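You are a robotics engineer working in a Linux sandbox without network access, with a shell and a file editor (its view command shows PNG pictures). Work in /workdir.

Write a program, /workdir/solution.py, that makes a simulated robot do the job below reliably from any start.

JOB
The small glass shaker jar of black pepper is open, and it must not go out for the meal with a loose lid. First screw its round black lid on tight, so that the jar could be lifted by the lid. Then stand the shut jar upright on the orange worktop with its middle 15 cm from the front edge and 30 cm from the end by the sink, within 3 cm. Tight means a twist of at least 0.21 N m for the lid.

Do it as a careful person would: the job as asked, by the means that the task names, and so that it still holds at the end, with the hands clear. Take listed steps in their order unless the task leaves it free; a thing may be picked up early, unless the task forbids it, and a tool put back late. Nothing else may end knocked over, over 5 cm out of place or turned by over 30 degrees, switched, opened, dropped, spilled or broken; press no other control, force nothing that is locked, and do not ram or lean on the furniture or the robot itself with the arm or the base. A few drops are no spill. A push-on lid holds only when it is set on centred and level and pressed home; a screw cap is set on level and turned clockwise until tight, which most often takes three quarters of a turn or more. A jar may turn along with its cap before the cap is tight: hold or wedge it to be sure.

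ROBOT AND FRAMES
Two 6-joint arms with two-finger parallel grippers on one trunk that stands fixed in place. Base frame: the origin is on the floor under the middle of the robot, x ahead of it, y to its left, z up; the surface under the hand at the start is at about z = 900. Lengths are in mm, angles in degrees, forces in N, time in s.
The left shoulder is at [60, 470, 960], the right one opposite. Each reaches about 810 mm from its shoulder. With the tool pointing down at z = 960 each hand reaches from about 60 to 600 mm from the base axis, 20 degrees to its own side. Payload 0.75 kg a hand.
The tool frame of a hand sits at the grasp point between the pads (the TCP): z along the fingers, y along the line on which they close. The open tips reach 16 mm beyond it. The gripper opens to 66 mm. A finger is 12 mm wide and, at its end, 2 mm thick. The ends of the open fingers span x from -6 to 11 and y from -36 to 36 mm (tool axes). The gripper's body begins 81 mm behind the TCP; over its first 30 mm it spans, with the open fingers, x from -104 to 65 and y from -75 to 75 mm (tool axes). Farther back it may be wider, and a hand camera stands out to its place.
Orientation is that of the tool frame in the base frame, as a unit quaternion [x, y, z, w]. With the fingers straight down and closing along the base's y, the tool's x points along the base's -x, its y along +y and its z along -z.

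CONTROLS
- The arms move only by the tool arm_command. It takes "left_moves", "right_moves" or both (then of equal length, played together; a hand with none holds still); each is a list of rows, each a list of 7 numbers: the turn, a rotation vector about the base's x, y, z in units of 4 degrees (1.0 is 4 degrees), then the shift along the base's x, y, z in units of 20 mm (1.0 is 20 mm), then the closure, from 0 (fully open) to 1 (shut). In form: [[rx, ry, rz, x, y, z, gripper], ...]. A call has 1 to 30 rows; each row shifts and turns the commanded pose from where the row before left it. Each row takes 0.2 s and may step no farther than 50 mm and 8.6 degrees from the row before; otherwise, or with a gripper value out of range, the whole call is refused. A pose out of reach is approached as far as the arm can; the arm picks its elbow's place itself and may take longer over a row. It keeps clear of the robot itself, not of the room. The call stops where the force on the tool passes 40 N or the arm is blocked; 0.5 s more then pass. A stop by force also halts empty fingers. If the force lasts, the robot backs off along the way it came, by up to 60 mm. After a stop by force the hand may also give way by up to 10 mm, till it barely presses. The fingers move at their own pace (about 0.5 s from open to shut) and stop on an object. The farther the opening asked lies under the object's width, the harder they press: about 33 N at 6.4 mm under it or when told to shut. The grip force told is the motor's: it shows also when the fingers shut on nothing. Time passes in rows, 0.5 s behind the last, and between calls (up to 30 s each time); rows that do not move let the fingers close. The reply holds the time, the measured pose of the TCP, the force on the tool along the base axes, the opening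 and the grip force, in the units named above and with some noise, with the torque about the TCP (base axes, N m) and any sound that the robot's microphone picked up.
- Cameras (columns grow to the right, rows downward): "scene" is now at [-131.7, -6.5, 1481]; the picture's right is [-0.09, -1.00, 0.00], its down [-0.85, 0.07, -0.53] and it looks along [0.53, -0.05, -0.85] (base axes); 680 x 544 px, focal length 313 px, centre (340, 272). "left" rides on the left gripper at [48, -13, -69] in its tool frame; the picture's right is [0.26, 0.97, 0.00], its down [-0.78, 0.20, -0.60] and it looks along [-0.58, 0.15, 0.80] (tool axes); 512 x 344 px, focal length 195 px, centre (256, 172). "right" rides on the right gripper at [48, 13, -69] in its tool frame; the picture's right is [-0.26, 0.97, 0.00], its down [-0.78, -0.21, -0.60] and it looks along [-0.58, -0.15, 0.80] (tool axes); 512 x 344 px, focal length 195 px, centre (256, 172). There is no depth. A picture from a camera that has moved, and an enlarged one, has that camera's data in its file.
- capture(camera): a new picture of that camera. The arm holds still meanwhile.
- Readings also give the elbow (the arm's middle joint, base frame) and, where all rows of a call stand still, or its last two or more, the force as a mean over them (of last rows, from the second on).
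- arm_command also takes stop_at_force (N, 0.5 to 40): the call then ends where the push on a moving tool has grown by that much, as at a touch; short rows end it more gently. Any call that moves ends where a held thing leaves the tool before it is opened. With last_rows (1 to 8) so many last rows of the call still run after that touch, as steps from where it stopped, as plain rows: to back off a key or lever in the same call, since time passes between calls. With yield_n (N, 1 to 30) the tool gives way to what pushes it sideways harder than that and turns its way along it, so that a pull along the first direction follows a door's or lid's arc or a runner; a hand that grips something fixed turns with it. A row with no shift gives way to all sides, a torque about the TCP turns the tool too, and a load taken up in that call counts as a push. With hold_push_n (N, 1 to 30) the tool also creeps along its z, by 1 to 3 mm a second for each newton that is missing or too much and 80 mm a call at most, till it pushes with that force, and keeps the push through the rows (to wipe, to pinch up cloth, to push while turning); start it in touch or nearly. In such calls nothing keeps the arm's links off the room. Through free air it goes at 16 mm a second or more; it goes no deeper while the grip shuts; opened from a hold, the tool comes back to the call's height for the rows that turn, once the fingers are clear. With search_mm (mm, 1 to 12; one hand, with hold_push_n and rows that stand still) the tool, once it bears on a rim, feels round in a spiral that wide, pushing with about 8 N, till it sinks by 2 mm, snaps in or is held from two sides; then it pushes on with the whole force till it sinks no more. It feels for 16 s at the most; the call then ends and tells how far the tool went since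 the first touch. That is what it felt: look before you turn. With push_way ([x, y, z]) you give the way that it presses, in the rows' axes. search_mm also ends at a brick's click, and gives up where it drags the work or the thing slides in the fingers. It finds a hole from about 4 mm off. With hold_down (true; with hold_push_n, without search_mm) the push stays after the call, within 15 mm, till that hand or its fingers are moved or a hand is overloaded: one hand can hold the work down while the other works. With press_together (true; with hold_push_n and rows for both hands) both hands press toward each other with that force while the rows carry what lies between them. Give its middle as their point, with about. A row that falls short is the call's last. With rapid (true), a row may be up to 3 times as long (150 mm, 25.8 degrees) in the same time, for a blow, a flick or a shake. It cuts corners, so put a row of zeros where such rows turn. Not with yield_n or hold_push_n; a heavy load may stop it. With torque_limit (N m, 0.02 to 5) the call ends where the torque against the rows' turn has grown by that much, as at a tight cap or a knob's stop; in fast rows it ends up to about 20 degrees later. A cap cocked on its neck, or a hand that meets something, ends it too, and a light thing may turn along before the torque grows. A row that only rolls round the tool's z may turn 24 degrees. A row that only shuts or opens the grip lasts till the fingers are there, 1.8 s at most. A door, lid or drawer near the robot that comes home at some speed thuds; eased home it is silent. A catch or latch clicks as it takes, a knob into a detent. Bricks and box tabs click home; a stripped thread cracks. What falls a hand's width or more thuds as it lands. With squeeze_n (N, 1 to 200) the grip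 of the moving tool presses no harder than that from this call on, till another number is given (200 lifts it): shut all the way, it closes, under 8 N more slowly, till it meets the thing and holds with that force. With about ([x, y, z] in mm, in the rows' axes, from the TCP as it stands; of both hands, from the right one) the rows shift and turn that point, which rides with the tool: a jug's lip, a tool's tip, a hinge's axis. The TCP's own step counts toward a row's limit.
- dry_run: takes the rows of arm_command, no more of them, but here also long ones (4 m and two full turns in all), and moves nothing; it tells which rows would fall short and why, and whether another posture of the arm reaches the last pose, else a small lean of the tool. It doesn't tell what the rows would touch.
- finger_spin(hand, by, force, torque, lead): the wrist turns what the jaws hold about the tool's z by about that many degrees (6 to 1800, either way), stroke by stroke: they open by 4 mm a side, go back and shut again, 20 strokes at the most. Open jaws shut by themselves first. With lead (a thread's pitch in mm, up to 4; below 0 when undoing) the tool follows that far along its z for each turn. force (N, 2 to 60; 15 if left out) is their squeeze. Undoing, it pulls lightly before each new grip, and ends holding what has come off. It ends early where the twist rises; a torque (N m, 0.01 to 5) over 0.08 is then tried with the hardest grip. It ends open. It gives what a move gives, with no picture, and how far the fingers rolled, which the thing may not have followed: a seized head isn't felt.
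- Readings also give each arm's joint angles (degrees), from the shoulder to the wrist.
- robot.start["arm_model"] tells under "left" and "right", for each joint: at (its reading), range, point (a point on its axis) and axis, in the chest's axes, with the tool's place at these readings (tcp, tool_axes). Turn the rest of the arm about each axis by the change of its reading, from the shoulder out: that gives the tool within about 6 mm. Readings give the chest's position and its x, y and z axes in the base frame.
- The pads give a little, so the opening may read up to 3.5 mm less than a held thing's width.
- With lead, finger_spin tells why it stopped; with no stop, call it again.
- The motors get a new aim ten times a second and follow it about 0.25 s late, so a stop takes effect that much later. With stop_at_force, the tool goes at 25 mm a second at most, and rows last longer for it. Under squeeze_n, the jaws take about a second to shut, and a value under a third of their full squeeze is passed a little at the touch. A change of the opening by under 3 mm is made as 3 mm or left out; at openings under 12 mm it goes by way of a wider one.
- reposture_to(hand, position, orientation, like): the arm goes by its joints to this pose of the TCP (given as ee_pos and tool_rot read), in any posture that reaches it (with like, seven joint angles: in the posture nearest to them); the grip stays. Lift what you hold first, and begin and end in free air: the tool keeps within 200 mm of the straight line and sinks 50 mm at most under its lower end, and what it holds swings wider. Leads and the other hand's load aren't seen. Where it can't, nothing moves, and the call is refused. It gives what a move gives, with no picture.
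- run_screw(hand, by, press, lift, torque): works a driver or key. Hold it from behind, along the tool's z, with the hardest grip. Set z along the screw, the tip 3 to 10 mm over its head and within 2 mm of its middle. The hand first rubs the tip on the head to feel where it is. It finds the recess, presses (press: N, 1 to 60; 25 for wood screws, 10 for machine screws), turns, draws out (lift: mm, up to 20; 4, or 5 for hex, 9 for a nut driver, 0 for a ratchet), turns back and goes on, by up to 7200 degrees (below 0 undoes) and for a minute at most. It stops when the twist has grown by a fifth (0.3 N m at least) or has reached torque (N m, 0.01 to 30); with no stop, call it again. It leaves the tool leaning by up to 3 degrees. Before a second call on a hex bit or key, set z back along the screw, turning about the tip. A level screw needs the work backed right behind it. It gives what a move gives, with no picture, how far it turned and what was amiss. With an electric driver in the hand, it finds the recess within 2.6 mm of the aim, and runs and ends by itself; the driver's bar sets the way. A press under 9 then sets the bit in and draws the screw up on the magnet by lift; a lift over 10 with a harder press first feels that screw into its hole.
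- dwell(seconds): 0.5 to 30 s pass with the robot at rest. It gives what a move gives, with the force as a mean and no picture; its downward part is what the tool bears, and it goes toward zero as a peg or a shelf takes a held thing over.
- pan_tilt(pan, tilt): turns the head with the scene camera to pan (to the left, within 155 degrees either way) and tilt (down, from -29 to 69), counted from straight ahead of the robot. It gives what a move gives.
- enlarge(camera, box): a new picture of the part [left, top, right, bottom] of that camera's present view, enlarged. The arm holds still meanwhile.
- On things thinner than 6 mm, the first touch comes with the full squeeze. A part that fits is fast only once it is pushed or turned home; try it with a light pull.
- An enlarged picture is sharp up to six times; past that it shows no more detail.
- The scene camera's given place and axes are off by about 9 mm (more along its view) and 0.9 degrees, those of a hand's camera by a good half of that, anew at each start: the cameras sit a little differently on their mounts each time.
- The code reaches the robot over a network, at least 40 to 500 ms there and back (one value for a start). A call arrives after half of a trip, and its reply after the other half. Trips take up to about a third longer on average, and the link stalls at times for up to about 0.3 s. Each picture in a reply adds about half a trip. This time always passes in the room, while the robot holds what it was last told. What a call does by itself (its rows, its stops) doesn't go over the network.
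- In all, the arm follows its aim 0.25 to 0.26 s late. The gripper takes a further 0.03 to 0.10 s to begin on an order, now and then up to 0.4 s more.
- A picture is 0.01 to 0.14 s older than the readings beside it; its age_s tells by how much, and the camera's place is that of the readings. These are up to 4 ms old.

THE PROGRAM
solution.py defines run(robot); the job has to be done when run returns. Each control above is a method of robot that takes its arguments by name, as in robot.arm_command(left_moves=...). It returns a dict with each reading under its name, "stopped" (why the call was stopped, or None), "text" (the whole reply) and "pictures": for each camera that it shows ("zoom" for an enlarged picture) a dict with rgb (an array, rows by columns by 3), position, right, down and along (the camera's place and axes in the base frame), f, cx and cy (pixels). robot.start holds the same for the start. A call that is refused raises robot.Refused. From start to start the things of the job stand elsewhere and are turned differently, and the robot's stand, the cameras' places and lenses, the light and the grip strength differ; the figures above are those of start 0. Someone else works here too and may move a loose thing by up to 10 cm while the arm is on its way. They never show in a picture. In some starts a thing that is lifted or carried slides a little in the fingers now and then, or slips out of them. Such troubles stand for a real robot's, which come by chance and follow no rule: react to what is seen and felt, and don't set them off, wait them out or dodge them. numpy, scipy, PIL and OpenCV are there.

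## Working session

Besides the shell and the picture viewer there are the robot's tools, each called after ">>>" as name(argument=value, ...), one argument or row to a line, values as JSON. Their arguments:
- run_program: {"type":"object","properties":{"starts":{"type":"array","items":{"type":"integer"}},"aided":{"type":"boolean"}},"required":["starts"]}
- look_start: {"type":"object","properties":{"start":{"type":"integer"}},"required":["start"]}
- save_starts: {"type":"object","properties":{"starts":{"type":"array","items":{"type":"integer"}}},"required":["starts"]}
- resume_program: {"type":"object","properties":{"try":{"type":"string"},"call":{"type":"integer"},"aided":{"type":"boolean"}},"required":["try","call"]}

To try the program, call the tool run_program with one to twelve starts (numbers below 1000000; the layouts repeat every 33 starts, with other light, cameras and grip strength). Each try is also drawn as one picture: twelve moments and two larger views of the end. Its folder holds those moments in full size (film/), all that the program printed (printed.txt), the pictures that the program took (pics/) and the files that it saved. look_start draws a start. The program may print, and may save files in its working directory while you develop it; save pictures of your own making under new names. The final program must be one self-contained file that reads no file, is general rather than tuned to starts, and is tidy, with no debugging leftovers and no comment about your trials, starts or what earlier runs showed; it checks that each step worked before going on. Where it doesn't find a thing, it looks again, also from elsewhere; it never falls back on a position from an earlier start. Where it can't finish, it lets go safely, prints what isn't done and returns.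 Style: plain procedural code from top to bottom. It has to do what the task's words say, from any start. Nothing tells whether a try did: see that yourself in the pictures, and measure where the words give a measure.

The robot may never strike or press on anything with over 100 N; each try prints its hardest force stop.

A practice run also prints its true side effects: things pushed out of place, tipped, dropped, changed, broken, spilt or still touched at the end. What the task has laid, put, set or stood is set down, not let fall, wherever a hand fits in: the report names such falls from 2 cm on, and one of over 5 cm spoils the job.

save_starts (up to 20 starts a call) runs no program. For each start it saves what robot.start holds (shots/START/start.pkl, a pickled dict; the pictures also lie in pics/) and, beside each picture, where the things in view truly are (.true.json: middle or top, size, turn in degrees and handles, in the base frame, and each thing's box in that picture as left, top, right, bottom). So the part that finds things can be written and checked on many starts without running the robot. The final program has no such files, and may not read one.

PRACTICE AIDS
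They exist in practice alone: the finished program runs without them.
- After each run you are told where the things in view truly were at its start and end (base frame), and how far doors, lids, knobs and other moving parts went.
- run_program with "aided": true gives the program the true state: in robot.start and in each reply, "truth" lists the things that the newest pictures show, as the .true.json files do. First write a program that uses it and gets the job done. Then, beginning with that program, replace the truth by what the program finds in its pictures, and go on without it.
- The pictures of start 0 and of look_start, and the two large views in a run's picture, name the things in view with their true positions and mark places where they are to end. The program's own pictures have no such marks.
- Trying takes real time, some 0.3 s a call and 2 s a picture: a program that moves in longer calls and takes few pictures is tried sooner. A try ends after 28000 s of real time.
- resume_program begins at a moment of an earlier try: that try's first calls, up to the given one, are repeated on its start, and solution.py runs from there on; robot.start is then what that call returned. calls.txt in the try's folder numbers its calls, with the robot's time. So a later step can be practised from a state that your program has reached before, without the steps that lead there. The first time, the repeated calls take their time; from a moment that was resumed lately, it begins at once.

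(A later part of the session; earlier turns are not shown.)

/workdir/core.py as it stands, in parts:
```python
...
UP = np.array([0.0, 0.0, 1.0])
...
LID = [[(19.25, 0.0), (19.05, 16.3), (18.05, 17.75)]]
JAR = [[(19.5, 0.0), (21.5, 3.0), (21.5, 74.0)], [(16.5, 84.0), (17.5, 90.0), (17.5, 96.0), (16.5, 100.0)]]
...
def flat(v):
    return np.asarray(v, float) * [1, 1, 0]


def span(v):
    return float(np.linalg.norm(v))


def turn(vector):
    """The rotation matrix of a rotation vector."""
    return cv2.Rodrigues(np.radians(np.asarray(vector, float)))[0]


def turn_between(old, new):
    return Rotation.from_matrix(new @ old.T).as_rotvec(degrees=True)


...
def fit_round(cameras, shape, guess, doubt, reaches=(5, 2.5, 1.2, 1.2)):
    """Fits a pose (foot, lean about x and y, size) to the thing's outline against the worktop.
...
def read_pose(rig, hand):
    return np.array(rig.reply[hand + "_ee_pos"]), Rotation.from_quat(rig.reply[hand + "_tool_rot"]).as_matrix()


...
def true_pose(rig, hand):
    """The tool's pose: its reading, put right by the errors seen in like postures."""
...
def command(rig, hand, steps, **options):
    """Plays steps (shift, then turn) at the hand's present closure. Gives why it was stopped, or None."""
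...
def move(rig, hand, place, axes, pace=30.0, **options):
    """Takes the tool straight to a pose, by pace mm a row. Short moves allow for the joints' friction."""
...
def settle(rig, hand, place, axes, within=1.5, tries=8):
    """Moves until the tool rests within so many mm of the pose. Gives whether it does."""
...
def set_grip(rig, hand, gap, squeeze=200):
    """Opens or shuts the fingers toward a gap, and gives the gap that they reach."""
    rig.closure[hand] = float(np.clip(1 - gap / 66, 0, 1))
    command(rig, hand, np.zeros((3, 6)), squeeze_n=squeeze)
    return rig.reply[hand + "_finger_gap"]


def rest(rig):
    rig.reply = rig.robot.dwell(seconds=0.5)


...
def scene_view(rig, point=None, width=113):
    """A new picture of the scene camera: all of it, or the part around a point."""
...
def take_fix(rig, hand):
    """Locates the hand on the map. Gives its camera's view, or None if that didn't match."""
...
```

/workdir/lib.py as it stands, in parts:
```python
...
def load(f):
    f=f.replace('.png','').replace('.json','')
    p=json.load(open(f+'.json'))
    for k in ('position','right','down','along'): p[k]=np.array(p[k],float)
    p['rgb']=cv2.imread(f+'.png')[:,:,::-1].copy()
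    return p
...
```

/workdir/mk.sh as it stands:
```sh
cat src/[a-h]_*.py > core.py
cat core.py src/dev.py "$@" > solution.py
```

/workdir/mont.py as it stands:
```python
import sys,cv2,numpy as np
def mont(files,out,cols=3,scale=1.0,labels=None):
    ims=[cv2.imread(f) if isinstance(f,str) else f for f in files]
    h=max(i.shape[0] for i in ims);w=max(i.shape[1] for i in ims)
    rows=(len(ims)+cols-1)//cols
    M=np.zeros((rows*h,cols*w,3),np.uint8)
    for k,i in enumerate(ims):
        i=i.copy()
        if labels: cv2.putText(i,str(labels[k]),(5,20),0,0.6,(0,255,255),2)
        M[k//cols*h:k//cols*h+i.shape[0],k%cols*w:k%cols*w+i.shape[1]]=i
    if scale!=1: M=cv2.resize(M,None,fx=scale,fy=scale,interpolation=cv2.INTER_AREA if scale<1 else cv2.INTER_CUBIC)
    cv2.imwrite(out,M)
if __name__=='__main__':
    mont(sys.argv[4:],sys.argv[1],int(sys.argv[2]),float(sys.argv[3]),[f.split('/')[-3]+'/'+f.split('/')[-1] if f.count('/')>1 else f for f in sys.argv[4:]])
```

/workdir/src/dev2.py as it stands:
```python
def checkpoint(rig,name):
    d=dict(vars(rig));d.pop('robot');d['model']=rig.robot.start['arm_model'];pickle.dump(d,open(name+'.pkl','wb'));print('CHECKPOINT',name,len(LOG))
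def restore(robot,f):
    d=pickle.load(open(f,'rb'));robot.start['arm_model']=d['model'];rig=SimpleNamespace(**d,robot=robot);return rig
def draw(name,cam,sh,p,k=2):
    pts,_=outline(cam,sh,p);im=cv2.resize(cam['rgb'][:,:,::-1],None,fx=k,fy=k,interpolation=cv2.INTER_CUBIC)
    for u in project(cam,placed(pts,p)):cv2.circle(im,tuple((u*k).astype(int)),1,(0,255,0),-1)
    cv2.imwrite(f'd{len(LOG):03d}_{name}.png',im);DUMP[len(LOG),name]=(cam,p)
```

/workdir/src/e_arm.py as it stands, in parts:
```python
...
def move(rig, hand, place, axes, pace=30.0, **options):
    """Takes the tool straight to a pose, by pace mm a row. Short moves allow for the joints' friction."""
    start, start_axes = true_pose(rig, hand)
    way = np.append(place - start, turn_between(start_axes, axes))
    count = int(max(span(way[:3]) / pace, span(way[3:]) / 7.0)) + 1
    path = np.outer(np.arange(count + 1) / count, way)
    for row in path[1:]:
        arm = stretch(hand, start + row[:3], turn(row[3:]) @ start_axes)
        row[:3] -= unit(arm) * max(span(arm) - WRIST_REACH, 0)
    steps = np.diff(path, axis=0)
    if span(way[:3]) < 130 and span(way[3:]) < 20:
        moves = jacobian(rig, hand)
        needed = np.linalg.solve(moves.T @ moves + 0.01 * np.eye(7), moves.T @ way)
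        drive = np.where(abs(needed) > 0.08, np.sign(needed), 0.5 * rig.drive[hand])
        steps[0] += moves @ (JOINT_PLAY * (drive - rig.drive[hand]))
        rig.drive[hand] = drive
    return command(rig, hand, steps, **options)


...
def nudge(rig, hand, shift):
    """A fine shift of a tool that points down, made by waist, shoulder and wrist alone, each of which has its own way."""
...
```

>>> resume_program(
  try="008_start21",
  call=62,
  aided=true,
)

```text
start 21: the program ran to its end; ended at 269 s after 107 calls; force stops 0; side effects: spice jar is still touched; spice jar/cap is still touched; picture: runs/014_start21/film.png
truly, at the start (base frame, mm): spice jar middle [349.0, 158.0, 950.0], turned 63.0 degrees; right end of the worktop top [660.0, 30.0, 900.0], turned -90.0 degrees; lid middle [297.0, 50.0, 909.0], turned -90.0 degrees; top right unit drawer middle [493.0, -50.0, 780.0], slid to 0.0 (shut 0.0, open 475.0); fork middle [620.0, -35.0, 911.0], turned -2.0 degrees; spoon middle [620.0, -85.0, 909.0], turned 3.0 degrees; steel cup middle [609.0, 491.0, 916.0], turned -90.0 degrees; mixing bowl middle [660.0, 120.0, 950.0], turned -90.0 degrees; wooden spoon middle [665.0, 305.0, 908.0], turned 10.0 degrees; olive bowl middle [590.0, 560.0, 920.0], turned -90.0 degrees
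truly, at the end (base frame, mm): spice jar middle [348.0, 154.0, 952.0], turned 76.0 degrees; right end of the worktop top [660.0, 30.0, 900.0], turned -90.0 degrees; lid middle [347.0, 157.0, 1018.0], turned -39.0 degrees; mixing bowl middle [660.0, 120.0, 950.0], turned -90.0 degrees; top right unit drawer middle [493.0, -50.0, 780.0], slid to 0.0 (shut 0.0, open 475.0); fork middle [620.0, -35.0, 911.0], turned -2.0 degrees; wooden spoon middle [665.0, 305.0, 908.0], turned 10.0 degrees; spoon middle [620.0, -85.0, 909.0], turned 3.0 degrees; second right unit drawer middle [493.0, -50.0, 636.0], slid to 0.0 (shut 0.0, open 475.0); steel cup middle [609.0, 491.0, 916.0], turned -90.0 degrees
truly, parts that move: top right unit drawer slides from 0 (shut) to 475 (open) mm: 0 at the start, 0 to 0 on the way, 0 at the end; second right unit drawer slides from 0 (shut) to 475 (open) mm: 0 at the start, 0 to 0 on the way, 0 at the end
touch [ 2.33 -0.13  0.26] [ 0.48 -0.55] [6.7, -6.0, 20.8] [([352.0, 159.0, 1009.0], 1), ([350.0, 159.0, 950.0], 0)]
   wiggle [4.91 3.3  0.31] [ 1.22 -0.56] [8.2, -3.2, 18.6] [([355.0, 162.0, 1009.0], 1), ([350.0, 159.0, 950.0], 0)]
   wiggle [ 3.    1.16 -0.37] [ 1.28 -1.48] [3.3, -0.8, 12.4] [([353.0, 161.0, 1009.0], 0), ([350.0, 159.0, 950.0], 0)]
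   1 touch [-1.25  0.17 -2.48] [-0.01 -0.4 ] [3.9, -3.4, 7.1] [([349.0, 159.0, 1006.0], 2), ([350.0, 160.0, 950.0], 0)]
   2 touch [0.56 1.96 0.67] [ 0.34 -0.15] [5.3, -5.8, 21.3] [([351.0, 161.0, 1010.0], 2), ([350.0, 159.0, 950.0], 0)]
   wiggle [ 0.44  1.27 -7.88] [0.05 0.07] [4.2, -5.3, 6.1] [([351.0, 161.0, 1001.0], 1), ([350.0, 159.0, 950.0], 0)]
   3 touch [ 1.94 -2.15  0.04] [ 0.76 -0.39] [8.2, -9.2, 21.3] [([352.0, 157.0, 1009.0], 1), ([350.0, 159.0, 950.0], 0)]
   wiggle [7.12 2.62 0.17] [ 1.61 -0.61] [2.9, 2.0, 12.5] [([357.0, 162.0, 1010.0], 2), ([350.0, 159.0, 950.0], 0)]
   wiggle [ 3.13  0.21 -1.  ] [ 1.2  -1.65] [2.3, 0.3, 13.3] [([353.0, 160.0, 1009.0], 0), ([350.0, 159.0, 950.0], 0)]
   4 touch [1.34 0.42 0.83] [0.26 0.  ] [8.6, -6.8, 5.7] [([352.0, 159.0, 1010.0], 3), ([350.0, 159.0, 950.0], 0)]
   wiggle [-0.46  0.47 -0.96] [0.96 0.7 ] [-0.9, 2.6, 1.2] [([350.0, 160.0, 1009.0], 3), ([350.0, 159.0, 950.0], 0)]
   wiggle [ -3.51  -1.74 -12.11] [1.23 0.69] [-6.7, 5.5, -4.0] [([347.0, 158.0, 998.0], 2), ([347.0, 159.0, 950.0], 2)]
   5 touch [-1.82 -0.06  0.78] [ 0.17 -0.2 ] [7.8, -7.3, 5.3] [([349.0, 159.0, 1010.0], 1), ([349.0, 158.0, 950.0], 1)]
   wiggle [-4.66 -1.64 -0.18] [0.51 0.01] [-2.9, 1.0, -0.7] [([346.0, 158.0, 1009.0], 1), ([349.0, 157.0, 950.0], 1)]
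   wiggle [-3.89 -0.44 -1.38] [0.99 0.72] [0.6, -1.0, 2.3] [([346.0, 159.0, 1008.0], 2), ([347.0, 158.0, 950.0], 0)]
   6 touch [-1.87  2.57  0.34] [-0.68  0.2 ] [5.4, -2.9, 7.4] [([349.0, 162.0, 1009.0], 0), ([347.0, 158.0, 950.0], 0)]
   wiggle [-4.62 -0.17  0.01] [-0.25  0.04] [-2.8, 0.3, 2.9] [([345.0, 159.0, 1009.0], 1), ([347.0, 158.0, 950.0], 0)]
   wiggle [-6.98 -1.16  0.08] [-0.51  0.08] [-4.3, 1.8, 2.4] [([343.0, 158.0, 1009.0], 1), ([347.0, 158.0, 950.0], 0)]
   7 touch [-0.54 -0.99  1.48] [ 0.09 -0.32] [4.1, -3.3, 6.8] [([350.0, 158.0, 1010.0], 1), ([347.0, 158.0, 950.0], 0)]
   wiggle [-0.69 -1.21 -1.46] [ 0.01 -0.13] [3.2, -3.2, 4.9] [([349.0, 158.0, 1008.0], 0), ([348.0, 158.0, 950.0], 0)]
   wiggle [ -4.82  -3.74 -11.7 ] [-0.04  0.07] [0.1, -2.8, 4.3] [([345.0, 156.0, 998.0], 0), ([345.0, 156.0, 950.0], 0)]
..........
```

```bash
cd /workdir; cat > e7.py <<'E'
def look(rig,tag):
    h='left';t,Rt=true_pose(rig,h);z=scene_view(rig,rig.jar+90*UP)
    print(' ',tag,(t+Rt@rig.off-rig.M).round(1),rig.reply['left_contact_force'][2],*[(*map(int,TR[k]['centre']),TR[k]['tilt']) for k in('lid','spice jar')],TR['spice jar']['yaw'])
def main(robot):
    rig=restore(robot,'/workdir/runs/008_start21/above.pkl');h='left';R=rig.R
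    set_grip(rig,h,0,200)
    def foot():
        t,Rt=true_pose(rig,h);return t+Rt@rig.off-rig.M
    for k,d in enumerate(([1.5,0,0],[-1.5,0,0],[0,1.5,0],[0,-1.5,0])*3):
        settle(rig,h,rig.M+30*UP-R@rig.off,R,3)
        z=scene_view(rig,rig.jar+90*UP);p,q=fit_round([z],JAR[1:],[*(rig.M-100*UP),0,0,1],[2,2,.01,.01,.01,1e-4],(2.5,1.2,1.2));draw('neck',z,JAR[1:],p,1)
        rig.M=p[:3]+[-.5,0,100]
        settle(rig,h,rig.M+d+12*UP-R@rig.off,R,1.5);take_fix(rig,h)
        settle(rig,h,rig.M+d+4*UP-R@rig.off,R,1.0)
        opt=dict(hold_push_n=(1,3,6)[k//4])
        command(rig,h,np.zeros((3,6)),**opt)
        look(rig,f'{k} touch')
        for n in range(2):
            if foot()[2]<-3:break
            s=np.linspace(0,1,31);a=np.minimum(s/.7,(1-s)/.3)*(0.8+.3*n)
            tilt=np.column_stack([a*np.cos(8*np.pi*s),a*np.sin(8*np.pi*s),0*s])
            command(rig,h,np.diff(np.column_stack([np.cross(np.radians(tilt),-200*UP),tilt]),axis=0),**opt)
            look(rig,' wiggle')
        t,Rt=true_pose(rig,h);move(rig,h,t+(8-foot()[2])*UP,Rt,5)
E
sh mk.sh src/dev2.py e7.py
```

```text
(no output)
```

>>> resume_program(
  try="008_start21",
  call=62,
  aided=true,
)

```text
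start 21: the program ran to its end; ended at 357 s after 172 calls; force stops 0; side effects: spice jar is still touched; spice jar/cap is still touched; picture: runs/015_start21/film.png
truly, at the start (base frame, mm): spice jar middle [349.0, 158.0, 950.0], turned 63.0 degrees; right end of the worktop top [660.0, 30.0, 900.0], turned -90.0 degrees; lid middle [297.0, 50.0, 909.0], turned -90.0 degrees; top right unit drawer middle [493.0, -50.0, 780.0], slid to 0.0 (shut 0.0, open 475.0); fork middle [620.0, -35.0, 911.0], turned -2.0 degrees; spoon middle [620.0, -85.0, 909.0], turned 3.0 degrees; steel cup middle [609.0, 491.0, 916.0], turned -90.0 degrees; mixing bowl middle [660.0, 120.0, 950.0], turned -90.0 degrees; wooden spoon middle [665.0, 305.0, 908.0], turned 10.0 degrees; olive bowl middle [590.0, 560.0, 920.0], turned -90.0 degrees
truly, at the end (base frame, mm): spice jar middle [348.0, 159.0, 950.0], turned 64.0 degrees; right end of the worktop top [660.0, 30.0, 900.0], turned -90.0 degrees; lid middle [342.0, 155.0, 1019.0], turned -132.0 degrees; top right unit drawer middle [493.0, -50.0, 780.0], slid to 0.0 (shut 0.0, open 475.0); mixing bowl middle [660.0, 120.0, 950.0], turned -90.0 degrees; fork middle [620.0, -35.0, 911.0], turned -2.0 degrees; wooden spoon middle [665.0, 305.0, 908.0], turned 10.0 degrees; spoon middle [620.0, -85.0, 909.0], turned 3.0 degrees; second right unit drawer middle [493.0, -50.0, 636.0], slid to 0.0 (shut 0.0, open 475.0); steel cup middle [609.0, 491.0, 916.0], turned -90.0 degrees
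truly, parts that move: top right unit drawer slides from 0 (shut) to 475 (open) mm: 0 at the start, 0 to 0 on the way, 0 at the end; second right unit drawer slides from 0 (shut) to 475 (open) mm: 0 at the start, 0 to 0 on the way, 0 at the end
  0 touch [ 1.9 -1.3  4. ] -4.3 (352, 158, 1013, 0) (350, 160, 950, 0) 62.0
   wiggle [ 2.4 -4.9  0.8] -0.4 (352, 155, 1009, 1) (350, 160, 950, 0) 62.0
   wiggle [ 1.1 -5.8  0.7] 10.5 (351, 154, 1010, 2) (350, 160, 950, 0) 62.0
  1 touch [-1.2 -0.5  2.3] 4.8 (349, 159, 1011, 0) (350, 160, 950, 0) 62.0
   wiggle [-0.6  0.1  0. ] 10.0 (349, 160, 1009, 0) (350, 160, 950, 0) 62.0
   wiggle [ -2.3   0.6 -11. ] -8.0 (348, 161, 998, 0) (348, 160, 950, 0) 62.0
  2 touch [0.3 1.  3.3] 6.2 (348, 161, 1012, 0) (348, 160, 950, 0) 62.0
   wiggle [ -1.    0.4 -10. ] 5.5 (347, 161, 999, 1) (348, 160, 950, 1) 63.0
  3 touch [-0.5 -1.2  2.5] 4.5 (347, 159, 1011, 0) (348, 160, 950, 0) 63.0
   wiggle [-1.  -1.9  0.1] 2.9 (346, 159, 1009, 1) (349, 159, 950, 0) 63.0
   wiggle [-1.5 -1.5  0.2] 5.0 (346, 159, 1009, 1) (349, 159, 950, 0) 63.0
  4 touch [ 0.8 -0.5  0.2] 11.3 (350, 159, 1009, 0) (349, 159, 950, 0) 63.0
   wiggle [ -0.2  -0.3 -11.2] -0.1 (349, 159, 998, 0) (349, 159, 950, 0) 63.0
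  5 touch [-1.7  0.1 -0.3] 5.3 (349, 160, 1008, 0) (349, 159, 950, 1) 63.0
   wiggle [ -3.   -0.3 -11.2] 1.1 (347, 160, 998, 1) (348, 159, 950, 1) 64.0
  6 touch [0.7 1.1 0.1] 13.2 (349, 161, 1009, 0) (349, 159, 950, 0) 63.0
   wiggle [ -1.4  -0.2 -11.5] -0.4 (347, 160, 998, 0) (347, 159, 950, 0) 64.0
  7 touch [-1.4  0.4  0.7] 7.0 (347, 160, 1009, 1) (348, 159, 950, 0) 64.0
   wiggle [-0.5 -0.6 -0.7] 3.0 (347, 159, 1008, 2) (349, 159, 950, 0) 64.0
   wiggle [ -1.   -0.9 -10.5] 4.6 (347, 159, 999, 8) (348, 159, 950, 0) 64.0
  8 touch [ 1.8 -0.5  2.3] 18.1 (349, 159, 1012, 8) (347, 159, 950, 0) 64.0
   wiggle [ 1.9 -0.1 -1.3] 14.0 (349, 160, 1008, 3) (347, 159, 950, 0) 64.0
   wiggle [  1.6  -0.9 -12.8] 12.8 (349, 159, 998, 1) (348, 159, 950, 0) 64.0
  9 touch [-1.7 -0.4 -1.4] 9.4 (342, 158, 1009, 1) (348, 158, 950, 0) 64.0
   wiggle [-2.1 -0.4 -1.5] 15.5 (341, 158, 1009, 1) (348, 158, 950, 0) 64.0
   wiggle [-4.1 -2.  -4. ] 6.3 (339, 157, 1008, 10) (349, 158, 950, 0) 64.0
  10 touch [ 1.  1. -1.] 6.8 (344, 158, 1010, 9) (349, 158, 950, 0) 64.0
   wiggle [ 2.8  0.6 -6.7] 3.6 (345, 158, 1005, 15) (349, 158, 950, 0) 64.0
  11 touch [-0.4 -2.1 -4. ] 6.3 (343, 155, 1008, 14) (348, 159, 950, 0) 64.0
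..........
```

```bash
cd /workdir; cat > e7.py <<'E'
def look(rig,tag):
    h='left';t,Rt=true_pose(rig,h);z=scene_view(rig,rig.jar+90*UP);r=rig.reply
    print(tag,(t+Rt@rig.off-rig.M).round(1),r['left_contact_force'][2],r['left_torque'][2],r['right_torque'][2],*[(*map(int,TR[k]['centre']),TR[k]['tilt'],int(TR[k]['yaw'])) for k in('lid','spice jar')])
def main(robot):
    rig=restore(robot,'/workdir/runs/008_start21/above.pkl');h='left';R=rig.R
    set_grip(rig,h,0,200)
    def foot():
        t,Rt=true_pose(rig,h);return t+Rt@rig.off-rig.M
    rig.M+=[-.6,.5,0]
    settle(rig,h,rig.M+4*UP-R@rig.off,R,.8)
    opt=dict(hold_push_n=3)
    command(rig,h,np.zeros((6,6)),**opt)
    look(rig,f'touch')
    for n in range(2):
        if foot()[2]<-7:break
        s=np.linspace(0,1,31);a=np.minimum(s/.7,(1-s)/.3)*(0.7+.3*n)
        tilt=np.column_stack([a*np.cos(8*np.pi*s),a*np.sin(8*np.pi*s),0*s])
        command(rig,h,np.diff(np.column_stack([np.cross(np.radians(tilt),-200*UP),tilt]),axis=0),**opt)
        look(rig,' wiggle')
    set_grip(rig,h,56);R=turn(90*UP)@R
    settle(rig,h,rig.M+7*UP,R,1.5);take_fix(rig,h);settle(rig,h,rig.M+7*UP,R,.8);rest(rig);checkpoint(rig,'on')
    set_grip(rig,h,0);ax=read_pose(rig,h)[1][:,2];look(rig,'grip');n=0;j0=rig.reply['left_joint angles'][6]
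    for a in [45]*4+[10]*14:
        command(rig,h,[[0,0,0,*(a/3*ax)]]*3,**opt);look(rig,int(j0-rig.reply['left_joint angles'][6]))
        n+=rig.reply['left_torque'][2]>.45
        if n>3 or rig.reply['left_torque'][2]>1:break
E
sh mk.sh src/dev2.py e7.py
```

```text
(no output)
```

>>> resume_program(
  try="008_start21",
  call=62,
  aided=true,
)

```text
start 21: the program ran to its end; ended at 157 s after 56 calls; force stops 0; side effects: spice jar is still touched; spice jar/cap is still touched; picture: runs/016_start21/film.png
truly, at the start (base frame, mm): spice jar middle [349.0, 158.0, 950.0], turned 63.0 degrees; right end of the worktop top [660.0, 30.0, 900.0], turned -90.0 degrees; lid middle [297.0, 50.0, 909.0], turned -90.0 degrees; top right unit drawer middle [493.0, -50.0, 780.0], slid to 0.0 (shut 0.0, open 475.0); fork middle [620.0, -35.0, 911.0], turned -2.0 degrees; spoon middle [620.0, -85.0, 909.0], turned 3.0 degrees; steel cup middle [609.0, 491.0, 916.0], turned -90.0 degrees; mixing bowl middle [660.0, 120.0, 950.0], turned -90.0 degrees; wooden spoon middle [665.0, 305.0, 908.0], turned 10.0 degrees; olive bowl middle [590.0, 560.0, 920.0], turned -90.0 degrees
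truly, at the end (base frame, mm): spice jar middle [347.0, 155.0, 950.0], turned 40.0 degrees; right end of the worktop top [660.0, 30.0, 900.0], turned -90.0 degrees; lid middle [347.0, 155.0, 994.0], turned -70.0 degrees; mixing bowl middle [660.0, 120.0, 950.0], turned -90.0 degrees; top right unit drawer middle [493.0, -50.0, 780.0], slid to 0.0 (shut 0.0, open 475.0); fork middle [620.0, -35.0, 911.0], turned -2.0 degrees; wooden spoon middle [665.0, 305.0, 908.0], turned 10.0 degrees; spoon middle [620.0, -85.0, 909.0], turned 3.0 degrees; second right unit drawer middle [493.0, -50.0, 636.0], slid to 0.0 (shut 0.0, open 475.0); steel cup middle [609.0, 491.0, 916.0], turned -90.0 degrees
truly, parts that move: top right unit drawer slides from 0 (shut) to 475 (open) mm: 0 at the start, 0 to 0 on the way, 0 at the end; second right unit drawer slides from 0 (shut) to 475 (open) mm: 0 at the start, 0 to 0 on the way, 0 at the end
touch [ 0.9 -1.5  0.4] 7.7 -0.01 0.02 (350, 158, 1009, 1, -136) (350, 159, 950, 0, 62)
 wiggle [-0.6 -1.9  0.7] 5.6 -0.02 -0.05 (349, 158, 1009, 2, -136) (350, 159, 950, 0, 62)
 wiggle [ 1.2 -1.2 -0.5] 10.3 0.02 -0.05 (350, 159, 1008, 3, -136) (351, 159, 950, 1, 62)
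CHECKPOINT on 20
grip [  0.8   2.  -15.3] 8.0 -0.06 0.04 (351, 159, 998, 0, -138) (351, 159, 950, 0, 62)
45 [  2.1   2.2 -16.2] 10.8 0.04 0.09 (350, 159, 997, 0, 177) (350, 159, 950, 0, 62)
90 [  0.2   2.2 -16.9] -0.7 0.14 -0.17 (348, 161, 997, 1, 132) (347, 161, 950, 1, 62)
135 [ -0.1   0.  -17.5] -0.3 0.13 -0.05 (347, 161, 996, 0, 87) (347, 161, 950, 0, 63)
179 [ -1.5  -1.1 -17.8] 11.1 0.09 -0.12 (347, 161, 995, 0, 42) (347, 161, 950, 0, 63)
189 [ -2.   -1.2 -18. ] 6.3 0.09 0.0 (347, 161, 995, 0, 32) (347, 161, 950, 0, 63)
199 [ -2.3  -1.4 -18.2] 14.2 0.05 -0.08 (347, 161, 995, 0, 22) (347, 161, 950, 0, 63)
209 [ -2.6  -1.3 -18.3] 8.5 0.04 -0.08 (347, 161, 995, 0, 12) (347, 161, 950, 0, 63)
219 [ -2.8  -1.3 -18.4] 20.5 0.02 -0.16 (347, 161, 995, 0, 2) (347, 161, 950, 0, 62)
228 [ -3.5  -1.  -18.3] 6.9 0.06 -0.1 (347, 161, 995, 0, -8) (347, 161, 950, 0, 62)
238 [ -3.3  -1.1 -18.4] 14.2 0.08 -0.06 (348, 160, 995, 0, -18) (347, 161, 950, 0, 62)
248 [ -3.3  -1.  -18.5] 8.9 0.19 -0.15 (348, 160, 995, 1, -28) (348, 161, 950, 1, 62)
257 [ -3.2  -1.  -18.5] 12.3 0.32 -0.07 (348, 160, 995, 1, -37) (348, 160, 950, 1, 62)
267 [ -2.4  -1.5 -18.5] 10.4 0.45 -0.2 (349, 159, 995, 1, -47) (348, 160, 950, 1, 60)
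276 [ -2.3  -3.1 -18.6] 12.5 0.72 -0.29 (349, 157, 995, 1, -56) (349, 158, 950, 1, 55)
286 [ -1.4  -3.6 -19. ] 2.3 0.69 -0.42 (349, 156, 995, 0, -61) (349, 157, 950, 0, 50)
296 [ -0.6  -3.7 -19.4] 15.8 0.71 -0.34 (349, 156, 995, 0, -61) (349, 157, 950, 0, 50)
307 [ -1.9  -4.9 -19.7] 9.2 0.54 -0.25 (347, 155, 994, 0, -70) (347, 155, 950, 0, 40)
..........
```

```bash
cd /workdir; cat > e7.py <<'E'
def look(rig,tag):
    h='left';t,Rt=true_pose(rig,h);z=scene_view(rig,rig.jar+90*UP);r=rig.reply
    print(tag,(t+Rt@rig.off-rig.M).round(1),r['left_contact_force'][2],*[(*map(int,TR[k]['centre']),TR[k]['tilt']) for k in('lid','spice jar')]);return z
def main(robot):
    rig=restore(robot,'/workdir/runs/016_start21/on.pkl');h='left';R=turn(90*UP)@rig.R
    def foot():
        t,Rt=true_pose(rig,h);return t+Rt@rig.off-rig.M
    for d in([1,0,0],[-1,0,0],[0,1.2,0],[0,-1.2,0],[2,0,0],[-2,0,0],[0,2.2,0],[0,-2.2,0],[3,0,0],[-3,0,0]):
        z=scene_view(rig,rig.jar+90*UP);p,q=fit_round([z],LID,[*(rig.M-11*UP),0,0,1],[3,3,.01,.01,.01,1e-4],(3,1.5,1,1));draw('on',z,LID,p,1)
        print('  seated at',p[:3]-rig.M)
        settle(rig,h,p[:3]+19*UP,R,1);set_grip(rig,h,0);t,Rt=true_pose(rig,h);off=(p[:3]-t)@Rt*[1,0,1]
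        move(rig,h,t+25*UP,Rt,4);settle(rig,h,t+50*UP,R,3)
        v=take_fix(rig,h);t,Rt=true_pose(rig,h);z=scene_view(rig,rig.jar+110*UP)
        p,q=fit_round([z,v],LID,[*(t+Rt@off),0,0,1],[2,2,2,2,2,1e-4],(2,1,1));draw('held',z,LID,p,1);draw('heldv',v,LID,p,1);rig.off=(p[:3]-t)@Rt
        pn,qn=fit_round([z],JAR[1:],[*(rig.M-100*UP),0,0,1],[2,2,.01,.01,.01,1e-4],(2.5,1.2,1.2));draw('neck',z,JAR[1:],pn,1)
        rig.M=pn[:3]+[-.5,0,100]
        print(d,'off',off,rig.off,p[3:5])
        settle(rig,h,rig.M+d+4*UP-R@rig.off,R,.8)
        command(rig,h,np.zeros((3,6)),hold_push_n=2)
        look(rig,'  touch')
        set_grip(rig,h,46);look(rig,'  open')
        if TR['lid']['centre'][2]!=998:break
E
sh mk.sh src/dev2.py e7.py
```

```text
(no output)
```

>>> resume_program(
  try="016_start21",
  call=82,
  aided=true,
)

```text
start 21: the program ran to its end; ended at 139 s after 15 calls; force stops 0; side effects: spice jar is still touched; picture: runs/017_start21/film.png
truly, at the start (base frame, mm): spice jar middle [349.0, 158.0, 950.0], turned 63.0 degrees; right end of the worktop top [660.0, 30.0, 900.0], turned -90.0 degrees; lid middle [297.0, 50.0, 909.0], turned -90.0 degrees; top right unit drawer middle [493.0, -50.0, 780.0], slid to 0.0 (shut 0.0, open 475.0); fork middle [620.0, -35.0, 911.0], turned -2.0 degrees; spoon middle [620.0, -85.0, 909.0], turned 3.0 degrees; steel cup middle [609.0, 491.0, 916.0], turned -90.0 degrees; mixing bowl middle [660.0, 120.0, 950.0], turned -90.0 degrees; wooden spoon middle [665.0, 305.0, 908.0], turned 10.0 degrees; olive bowl middle [590.0, 560.0, 920.0], turned -90.0 degrees
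truly, at the end (base frame, mm): spice jar middle [349.0, 160.0, 950.0], turned 62.0 degrees; right end of the worktop top [660.0, 30.0, 900.0], turned -90.0 degrees; lid middle [351.0, 157.0, 1003.0], turned -143.0 degrees; mixing bowl middle [660.0, 120.0, 950.0], turned -90.0 degrees; top right unit drawer middle [493.0, -50.0, 780.0], slid to 0.0 (shut 0.0, open 475.0); fork middle [620.0, -35.0, 911.0], turned -2.0 degrees; wooden spoon middle [665.0, 305.0, 908.0], turned 10.0 degrees; spoon middle [620.0, -85.0, 909.0], turned 3.0 degrees; second right unit drawer middle [493.0, -50.0, 636.0], slid to 0.0 (shut 0.0, open 475.0); steel cup middle [609.0, 491.0, 916.0], turned -90.0 degrees
truly, parts that move: top right unit drawer slides from 0 (shut) to 475 (open) mm: 0 at the start, 0 to 0 on the way, 0 at the end; second right unit drawer slides from 0 (shut) to 475 (open) mm: 0 at the start, 0 to 0 on the way, 0 at the end
  seated at [ -1.94  -1.55 -11.  ]
[1, 0, 0] off [ 1.01  0.   19.62] [-0.04  0.08 19.39] [ 0.06 -1.53]
  touch [ 2.5 -2.7  4.3] 4.9 (350, 157, 1013, 1) (349, 160, 950, 1)
  open [ 2.3 -2.9  3.9] 4.6 (351, 157, 1003, 22) (349, 160, 950, 1)
..........
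```

```bash
cd /workdir; cat > lg.py <<'E'
import pickle,numpy as np,sys
from scipy.spatial.transform import Rotation as R
np.set_printoptions(precision=1,suppress=True,linewidth=250)
L,D=pickle.load(open(f'runs/{sys.argv[1]}/log.pkl','rb'));a=int(sys.argv[2]);b=int(sys.argv[3])
for i,(n,k,r) in list(enumerate(L,1))[a-1:b]:
    t={t['name']:t for t in r.get('truth',[])}
    tr=[(*map(int,t[x]['centre']),t[x]['tilt'],int(t[x]['yaw'])) for x in('lid','spice jar') if x in t]
    if n=='arm_command':
        h='left' if 'left_moves' in k else 'right';m=np.array(k[h+'_moves']);s=m.sum(0)
        print(i,h[0],len(m),s[3:6]*20,s[:3]*4,{x[:6]:y for x,y in k.items() if 'moves' not in x} or '',r[h+'_ee_pos'],np.array(r[h+'_joint angles'])[[0,1,3,4,5,6]],np.array(r[h+'_contact_force']).round(),r[h+'_torque'][2],r[h+'_finger_gap'],*tr,(r['stopped'] or '')[:90])
    elif n!='dwell':print(i,n,k.get('camera',''),*tr)
E
python3 lg.py 017_start21 1 15;python3 lg.py 016_start21 1 21; python3 mont.py v/a.png 4 0.7 runs/017_start21/d0*.png
```

```text
1 enlarge scene (352, 159, 998, 0, -138) (352, 159, 950, 0, 62)
2 l 1 [-2.4 -4.6  5.5] [-0.6  0.4  0.6]  [344.3, 160.3, 1009.8] [ 45.4  12.7  83.1   4.4  84.9 157.4] [-6.  7. -7.] 0.02 56.1 (352, 159, 998, 0, -138) (352, 159, 950, 0, 62) 
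3 l 3 [0. 0. 0.] [0. 0. 0.] {'squeez': 200} [346.5, 161.8, 1010.4] [ 45.2  12.7  83.    4.1  84.9 157.4] [ 5. -2.  2.] 0.0 38.0 (349, 160, 998, 0, -139) (349, 160, 950, 0, 62) 
4 l 7 [ 0.5  1.  28.3] [-0.2 -0.4  0.1]  [345.6, 159.6, 1032.9] [ 45.3  12.7  78.8   4.4  89.2 157.7] [-3.  3. -9.] 0.01 38.0 (348, 157, 1020, 0, -138) (348, 160, 950, 1, 62) 
5 l 2 [ 3.2  4.5 27.7] [ 0.2 -0.4 -0.7]  [347.9, 161.4, 1063.8] [ 45.1  12.6  72.9   4.1  94.7 156.9] [-7.  6. -9.] 0.06 38.0 (351, 158, 1051, 1, -139) (348, 160, 950, 1, 62) 
7 capture left (351, 159, 1052, 1, -139) (348, 160, 950, 1, 62)
8 enlarge scene (351, 159, 1053, 1, -139) (348, 160, 950, 1, 62)
9 l 3 [ -3.2   0.9 -44.3] [ 0.3  0.5 -0.1]  [346.6, 162.5, 1020.8] [ 45.   12.6  81.2   4.2  87.  156.4] [ 12. -13.   5.] 0.0 37.5 (349, 160, 1008, 0, -145) (348, 160, 950, 1, 62) 
10 l 1 [ 0.4 -1.6  8.5] [-0.4 -0.4  0.7]  [346.6, 162.6, 1023.0] [ 45.   12.6  80.8   4.2  87.5 156.9] [-1.  1. -8.] -0.01 37.5 (349, 160, 1010, 0, -144) (349, 160, 950, 1, 62) 
11 l 1 [ 0.3 -1.3  1.1] [-0.5 -0.5 -0.2]  [346.8, 162.2, 1025.2] [ 45.   12.5  80.5   4.3  87.6 156.9] [ 3. -2. -5.] -0.06 37.5 (349, 160, 1012, 0, -144) (349, 160, 950, 1, 62) 
12 l 3 [0. 0. 0.] [0. 0. 0.] {'hold_p': 2} [347.8, 159.8, 1025.5] [ 45.1  12.4  80.5   4.3  86.9 156.9] [ 12. -11.   5.] -0.08 37.5 (350, 157, 1013, 1, -144) (349, 160, 950, 1, 62) 
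13 enlarge scene (350, 157, 1013, 1, -144) (349, 160, 950, 1, 62)
14 l 3 [0. 0. 0.] [0. 0. 0.] {'squeez': 200} [347.6, 159.6, 1025.1] [ 45.1  12.3  80.8   4.3  86.5 156.9] [ 13. -13.   5.] -0.01 46.5 (351, 157, 1003, 22, -143) (349, 160, 950, 1, 62) 
15 enlarge scene (351, 157, 1003, 22, -143) (349, 160, 950, 1, 62)
1 l 3 [0. 0. 0.] [0. 0. 0.] {'squeez': 200} [347.8, 162.2, 1027.1] [45.  12.7 79.8  4.1 88.3 66.9] [ 2. -2.  5.] 0.02 37.3 (351, 160, 1013, 0, -135) (350, 159, 950, 0, 62) 
2 l 1 [-3.4 -0.1  9.2] [-1.3 -0.7 -0.3]  [347.6, 162.1, 1026.9] [45.  12.7 79.8  4.2 88.3 66.6] [10. -9.  4.] 0.0 37.3 (351, 160, 1012, 0, -135) (350, 159, 950, 0, 62) 
3 l 1 [-2.  -0.7  0.6] [-0.4  0.1  0.4]  [345.9, 160.9, 1024.4] [45.  12.7 80.3  4.7 87.9 67. ] [ 14. -13.   6.] -0.1 37.3 (349, 159, 1010, 0, -135) (350, 159, 950, 0, 62) 
4 l 1 [1.8 0.6 7.3] [-0.  -0.9 -0.8]  [345.6, 161.5, 1026.7] [45.  12.6 80.1  4.6 88.2 66.4] [-1.  2. -9.] 0.04 37.3 (349, 159, 1012, 0, -135) (350, 159, 950, 0, 62) 
5 l 6 [0. 0. 0.] [0. 0. 0.] {'hold_p': 3} [346.8, 160.3, 1024.0] [45.  12.4 80.9  4.6 86.8 66.2] [ 12. -13.   8.] -0.01 37.3 (350, 158, 1009, 1, -136) (350, 159, 950, 0, 62) 
6 enlarge scene (350, 158, 1009, 1, -136) (350, 159, 950, 0, 62)
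7 l 30 [0. 0. 0.] [0. 0. 0.] {'hold_p': 3} [344.8, 160.2, 1024.1] [45.4 11.2 82.6  4.2 84.9 66.3] [ 2. -2.  6.] -0.02 37.3 (349, 158, 1009, 2, -136) (350, 159, 950, 0, 62) 
8 enlarge scene (349, 158, 1009, 2, -136) (350, 159, 950, 0, 62)
9 l 30 [ 0. -0.  0.] [-0. -0.  0.] {'hold_p': 3} [346.5, 161.0, 1022.8] [45.2 10.9 83.2  4.1 84.1 66.2] [ 4. -3. 10.] 0.02 37.3 (351, 159, 1008, 3, -136) (351, 159, 950, 1, 62) 
10 enlarge scene (350, 159, 1008, 3, -136) (351, 159, 950, 1, 62)
11 l 3 [0. 0. 0.] [0. 0. 0.] {'squeez': 200} [344.9, 160.2, 1022.3] [45.5 10.9 83.2  4.1 84.1 66.4] [-1.  2.  1.] -0.01 56.1 (351, 159, 998, 1, -138) (351, 159, 950, 1, 62) 
12 l 13 [  1.8   2.  -12.8] [-0.5  2.6 90.8]  [347.5, 164.9, 1001.0] [ 46.5  10.3  88.2   0.4  78.5 158.1] [10. -7.  8.] -0.15 56.1 (352, 159, 998, 0, -138) (352, 159, 950, 0, 62) 
13 l 1 [ 2.2 -3.4  3.4] [0.2 6.2 0.9]  [345.0, 160.9, 1008.8] [ 45.2  12.7  83.3   4.6  84.6 157.6] [-13.  11.  -6.] 0.08 56.1 (352, 159, 998, 0, -138) (352, 159, 950, 0, 62) 
14 l 1 [2.8 2.  3.5] [ 0.  -0.8 -0.8]  [348.4, 161.7, 1011.3] [ 45.1  12.8  82.7   4.   85.  157. ] [-8.  9. -5.] 0.02 56.1 (352, 159, 998, 0, -138) (352, 159, 950, 0, 62) 
15 l 1 [-4.   0.7  1.3] [-1.   0.2 -0.1]  [347.1, 160.7, 1008.4] [ 44.8  12.8  83.3   4.9  84.3 156.5] [  9. -11.   6.] -0.01 56.1 (352, 159, 998, 0, -138) (352, 159, 950, 0, 62) 
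16 l 1 [-0.1 -1.1  6. ] [ 0.5 -0.7 -0.1]  [346.4, 162.3, 1010.0] [ 45.   12.8  83.    4.4  85.  156.8] [-4.  4. -8.] -0.01 56.1 (352, 159, 998, 0, -138) (352, 159, 950, 0, 62) 
18 capture left (352, 159, 998, 0, -138) (352, 159, 950, 0, 62)
19 l 1 [ 0.1  1.3 -8.3] [ 0.3  0.1 -0.4]  [347.0, 162.1, 1007.6] [ 45.1  12.8  83.5   4.   84.3 156.6] [10. -8.  6.] 0.0 56.1 (352, 159, 998, 0, -138) (352, 159, 950, 0, 62) 
21 l 3 [0. 0. 0.] [0. 0. 0.] {'squeez': 200} [348.0, 162.9, 1007.3] [ 45.1  12.7  83.6   3.8  84.1 156.6] [ 10. -10.   8.] -0.06 38.0 (351, 159, 998, 0, -138) (351, 159, 950, 0, 62) 
```

View /workdir/v/a.png

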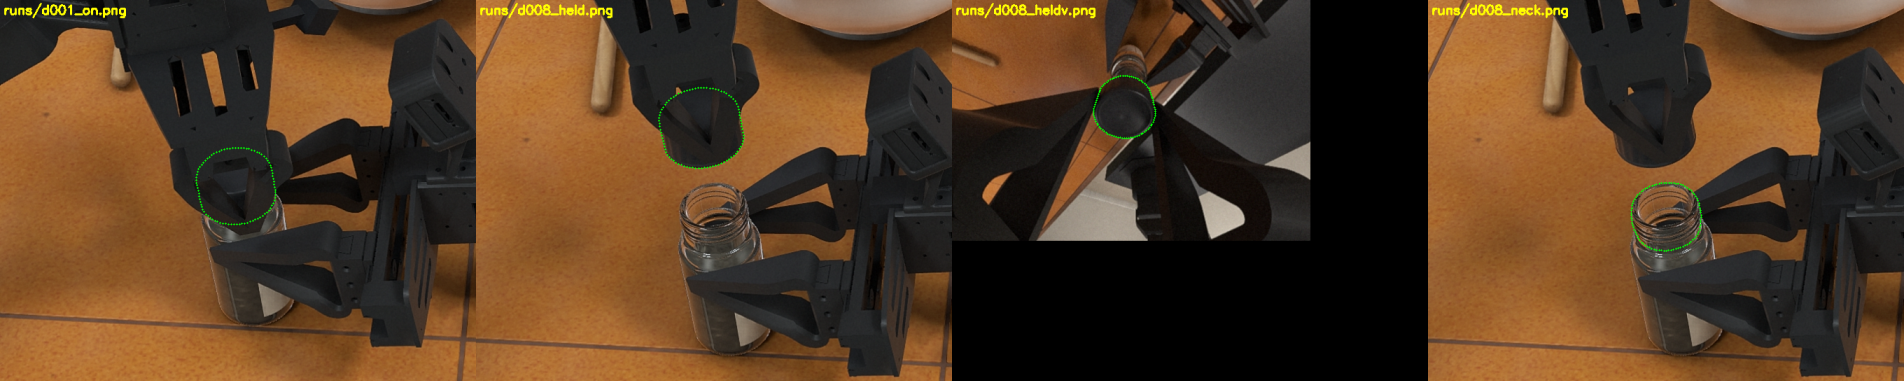

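```bash
cd /workdir; python3 - <<'E'
s=open('src/e_arm.py').read()
s=s.replace('''    way = np.append(place - start, turn_between(start_axes, axes))
''','''    way = np.append(place - start, read_pose(rig, hand)[1] @ start_axes.T @ turn_between(start_axes, axes))
''');open('src/e_arm.py','w').write(s)
E
cat > e7.py <<'E'
def look(rig,tag):
    h='left';t,Rt=true_pose(rig,h);z=scene_view(rig,rig.jar+90*UP);r=rig.reply
    print(tag,(t+Rt@rig.off-rig.M).round(1),r['left_contact_force'][2],*[(*map(int,TR[k]['centre']),TR[k]['tilt']) for k in('lid','spice jar')]);return z
def main(robot):
    rig=restore(robot,'/workdir/runs/016_start21/on.pkl');h='left';R=turn(90*UP)@rig.R
    def foot():
        t,Rt=true_pose(rig,h);return t+Rt@rig.off-rig.M
    for d in([1.3,0,0],[-1.3,0,0],[0,1.3,0],[0,-1.3,0],[2,0,0],[-2,0,0],[0,2.2,0],[0,-2.2,0],[3,0,0],[-3,0,0]):
        move(rig,h,rig.M+60*UP,R,10)
        z=scene_view(rig,rig.jar+90*UP);p,q=fit_round([z],LID,[*(rig.M-11*UP),0,0,1],[3,3,.01,.01,.01,1e-4],(3,1.5,1,1));draw('on',z,LID,p,1)
        print('  seated at',p[:3]-rig.M,np.array(q))
        settle(rig,h,p[:3]+19*UP,R,1);set_grip(rig,h,0);t,Rt=true_pose(rig,h);off=(p[:3]-t)@Rt*[1,0,1]
        move(rig,h,t+25*UP,Rt,4);settle(rig,h,t+50*UP,R,3)
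        v=take_fix(rig,h);t,Rt=true_pose(rig,h);z=scene_view(rig,rig.jar+110*UP)
        p,q=fit_round([z,v],LID,[*(t+Rt@off),0,0,1],[2,2,2,2,2,1e-4],(2,1,1));draw('held',z,LID,p,1);draw('heldv',v,LID,p,1);rig.off=(p[:3]-t)@Rt
        pn,qn=fit_round([z],JAR[1:],[*(rig.M-100*UP),0,0,1],[2,2,.01,.01,.01,1e-4],(2.5,1.2,1.2));draw('neck',z,JAR[1:],pn,1)
        rig.M=pn[:3]+[-.5,0,100]
        print(d,'off',off,rig.off)
        settle(rig,h,rig.M+d+12*UP-R@rig.off,R,1.5);take_fix(rig,h)
        for i in range(25):
            e=foot()-d
            if e[2]<.9 and span(flat(e))<.5 or e[2]<-1:break
            nudge(rig,h,-0.7*flat(e)-1.8*UP*(e[2]>.9))
        look(rig,f'  touch{i}')
        set_grip(rig,h,46);look(rig,'  open');set_grip(rig,h,60)
        if TR['lid']['centre'][2]!=998:break
E
sh mk.sh src/dev2.py e7.py
```

```text
(no output)
```

>>> resume_program(
  try="016_start21",
  call=82,
  aided=true,
)

```text
start 21: the program ran to its end; ended at 345 s after 200 calls; force stops 0; side effects: spice jar is still touched; picture: runs/018_start21/film.png
truly, at the start (base frame, mm): spice jar middle [349.0, 158.0, 950.0], turned 63.0 degrees; right end of the worktop top [660.0, 30.0, 900.0], turned -90.0 degrees; lid middle [297.0, 50.0, 909.0], turned -90.0 degrees; top right unit drawer middle [493.0, -50.0, 780.0], slid to 0.0 (shut 0.0, open 475.0); fork middle [620.0, -35.0, 911.0], turned -2.0 degrees; spoon middle [620.0, -85.0, 909.0], turned 3.0 degrees; steel cup middle [609.0, 491.0, 916.0], turned -90.0 degrees; mixing bowl middle [660.0, 120.0, 950.0], turned -90.0 degrees; wooden spoon middle [665.0, 305.0, 908.0], turned 10.0 degrees; olive bowl middle [590.0, 560.0, 920.0], turned -90.0 degrees
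truly, at the end (base frame, mm): spice jar middle [350.0, 160.0, 950.0], turned 62.0 degrees; right end of the worktop top [660.0, 30.0, 900.0], turned -90.0 degrees; lid middle [347.0, 159.0, 1003.0], turned -142.0 degrees; mixing bowl middle [660.0, 120.0, 950.0], turned -90.0 degrees; top right unit drawer middle [493.0, -50.0, 780.0], slid to 0.0 (shut 0.0, open 475.0); fork middle [620.0, -35.0, 911.0], turned -2.0 degrees; wooden spoon middle [665.0, 305.0, 908.0], turned 10.0 degrees; spoon middle [620.0, -85.0, 909.0], turned 3.0 degrees; second right unit drawer middle [493.0, -50.0, 636.0], slid to 0.0 (shut 0.0, open 475.0); steel cup middle [609.0, 491.0, 916.0], turned -90.0 degrees
truly, parts that move: top right unit drawer slides from 0 (shut) to 475 (open) mm: 0 at the start, 0 to 0 on the way, 0 at the end; second right unit drawer slides from 0 (shut) to 475 (open) mm: 0 at the start, 0 to 0 on the way, 0 at the end
  seated at [  1.97  -0.48 -11.  ] [0.54]
[1.3, 0, 0] off [ 0.69  0.   18.7 ] [ 0.82  0.1  18.06]
  touch9 [ 1.3 -0.3  0.7] 2.1 (353, 158, 1009, 1) (351, 159, 950, 0)
  open [ 0.6  0.4 -0.5] -2.6 (351, 159, 998, 0) (351, 159, 950, 0)
  seated at [  0.02   0.19 -11.  ] [0.48]
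[-1.3, 0, 0] off [-0.56 -0.   17.93] [-0.97  0.17 17.59]
  touch13 [-1.4 -0.   0.9] 0.9 (348, 159, 1010, 2) (350, 159, 950, 0)
  open [-1.3 -0.5 -3.3] 2.8 (350, 159, 998, 0) (350, 159, 950, 0)
  seated at [  0.23   0.21 -11.  ] [0.47]
[0, 1.3, 0] off [ 0.34  0.   18.74] [ 0.41  0.04 18.69]
  touch16 [0.  1.3 0.8] 10.7 (349, 161, 1009, 1) (350, 160, 950, 0)
  open [-0.   2.5 -5.3] 2.8 (350, 160, 998, 0) (350, 160, 950, 0)
  seated at [  0.15   0.14 -11.  ] [0.47]
[0, -1.3, 0] off [ 0.22  0.   18.26] [ 0.73  0.18 18.23]
  touch11 [-0.1 -0.8 -1.3] -1.8 (349, 159, 1007, 2) (349, 159, 950, 0)
  open [ 1.4 -2.6 -1.7] 2.6 (350, 159, 998, 0) (349, 159, 950, 0)
  seated at [  0.45   0.09 -11.  ] [0.5]
[2, 0, 0] off [-1.51  0.   19.15] [-1.06  0.17 18.74]
  touch8 [1.9 0.2 0.8] 7.3 (352, 160, 1009, 2) (350, 159, 950, 0)
  open [ 1.2 -0.5 -1.8] 1.8 (351, 159, 998, 1) (350, 159, 950, 1)
  seated at [  0.82  -0.08 -11.  ] [0.5]
[-2, 0, 0] off [-0.78 -0.   19.99] [-0.84  0.22 19.21]
  touch20 [-2.3  0.   0.6] 10.8 (348, 159, 1009, 1) (349, 160, 950, 0)
  open [ -2.9   0.6 -13.2] 1.0 (347, 159, 1003, 18) (350, 160, 950, 0)
..........
```

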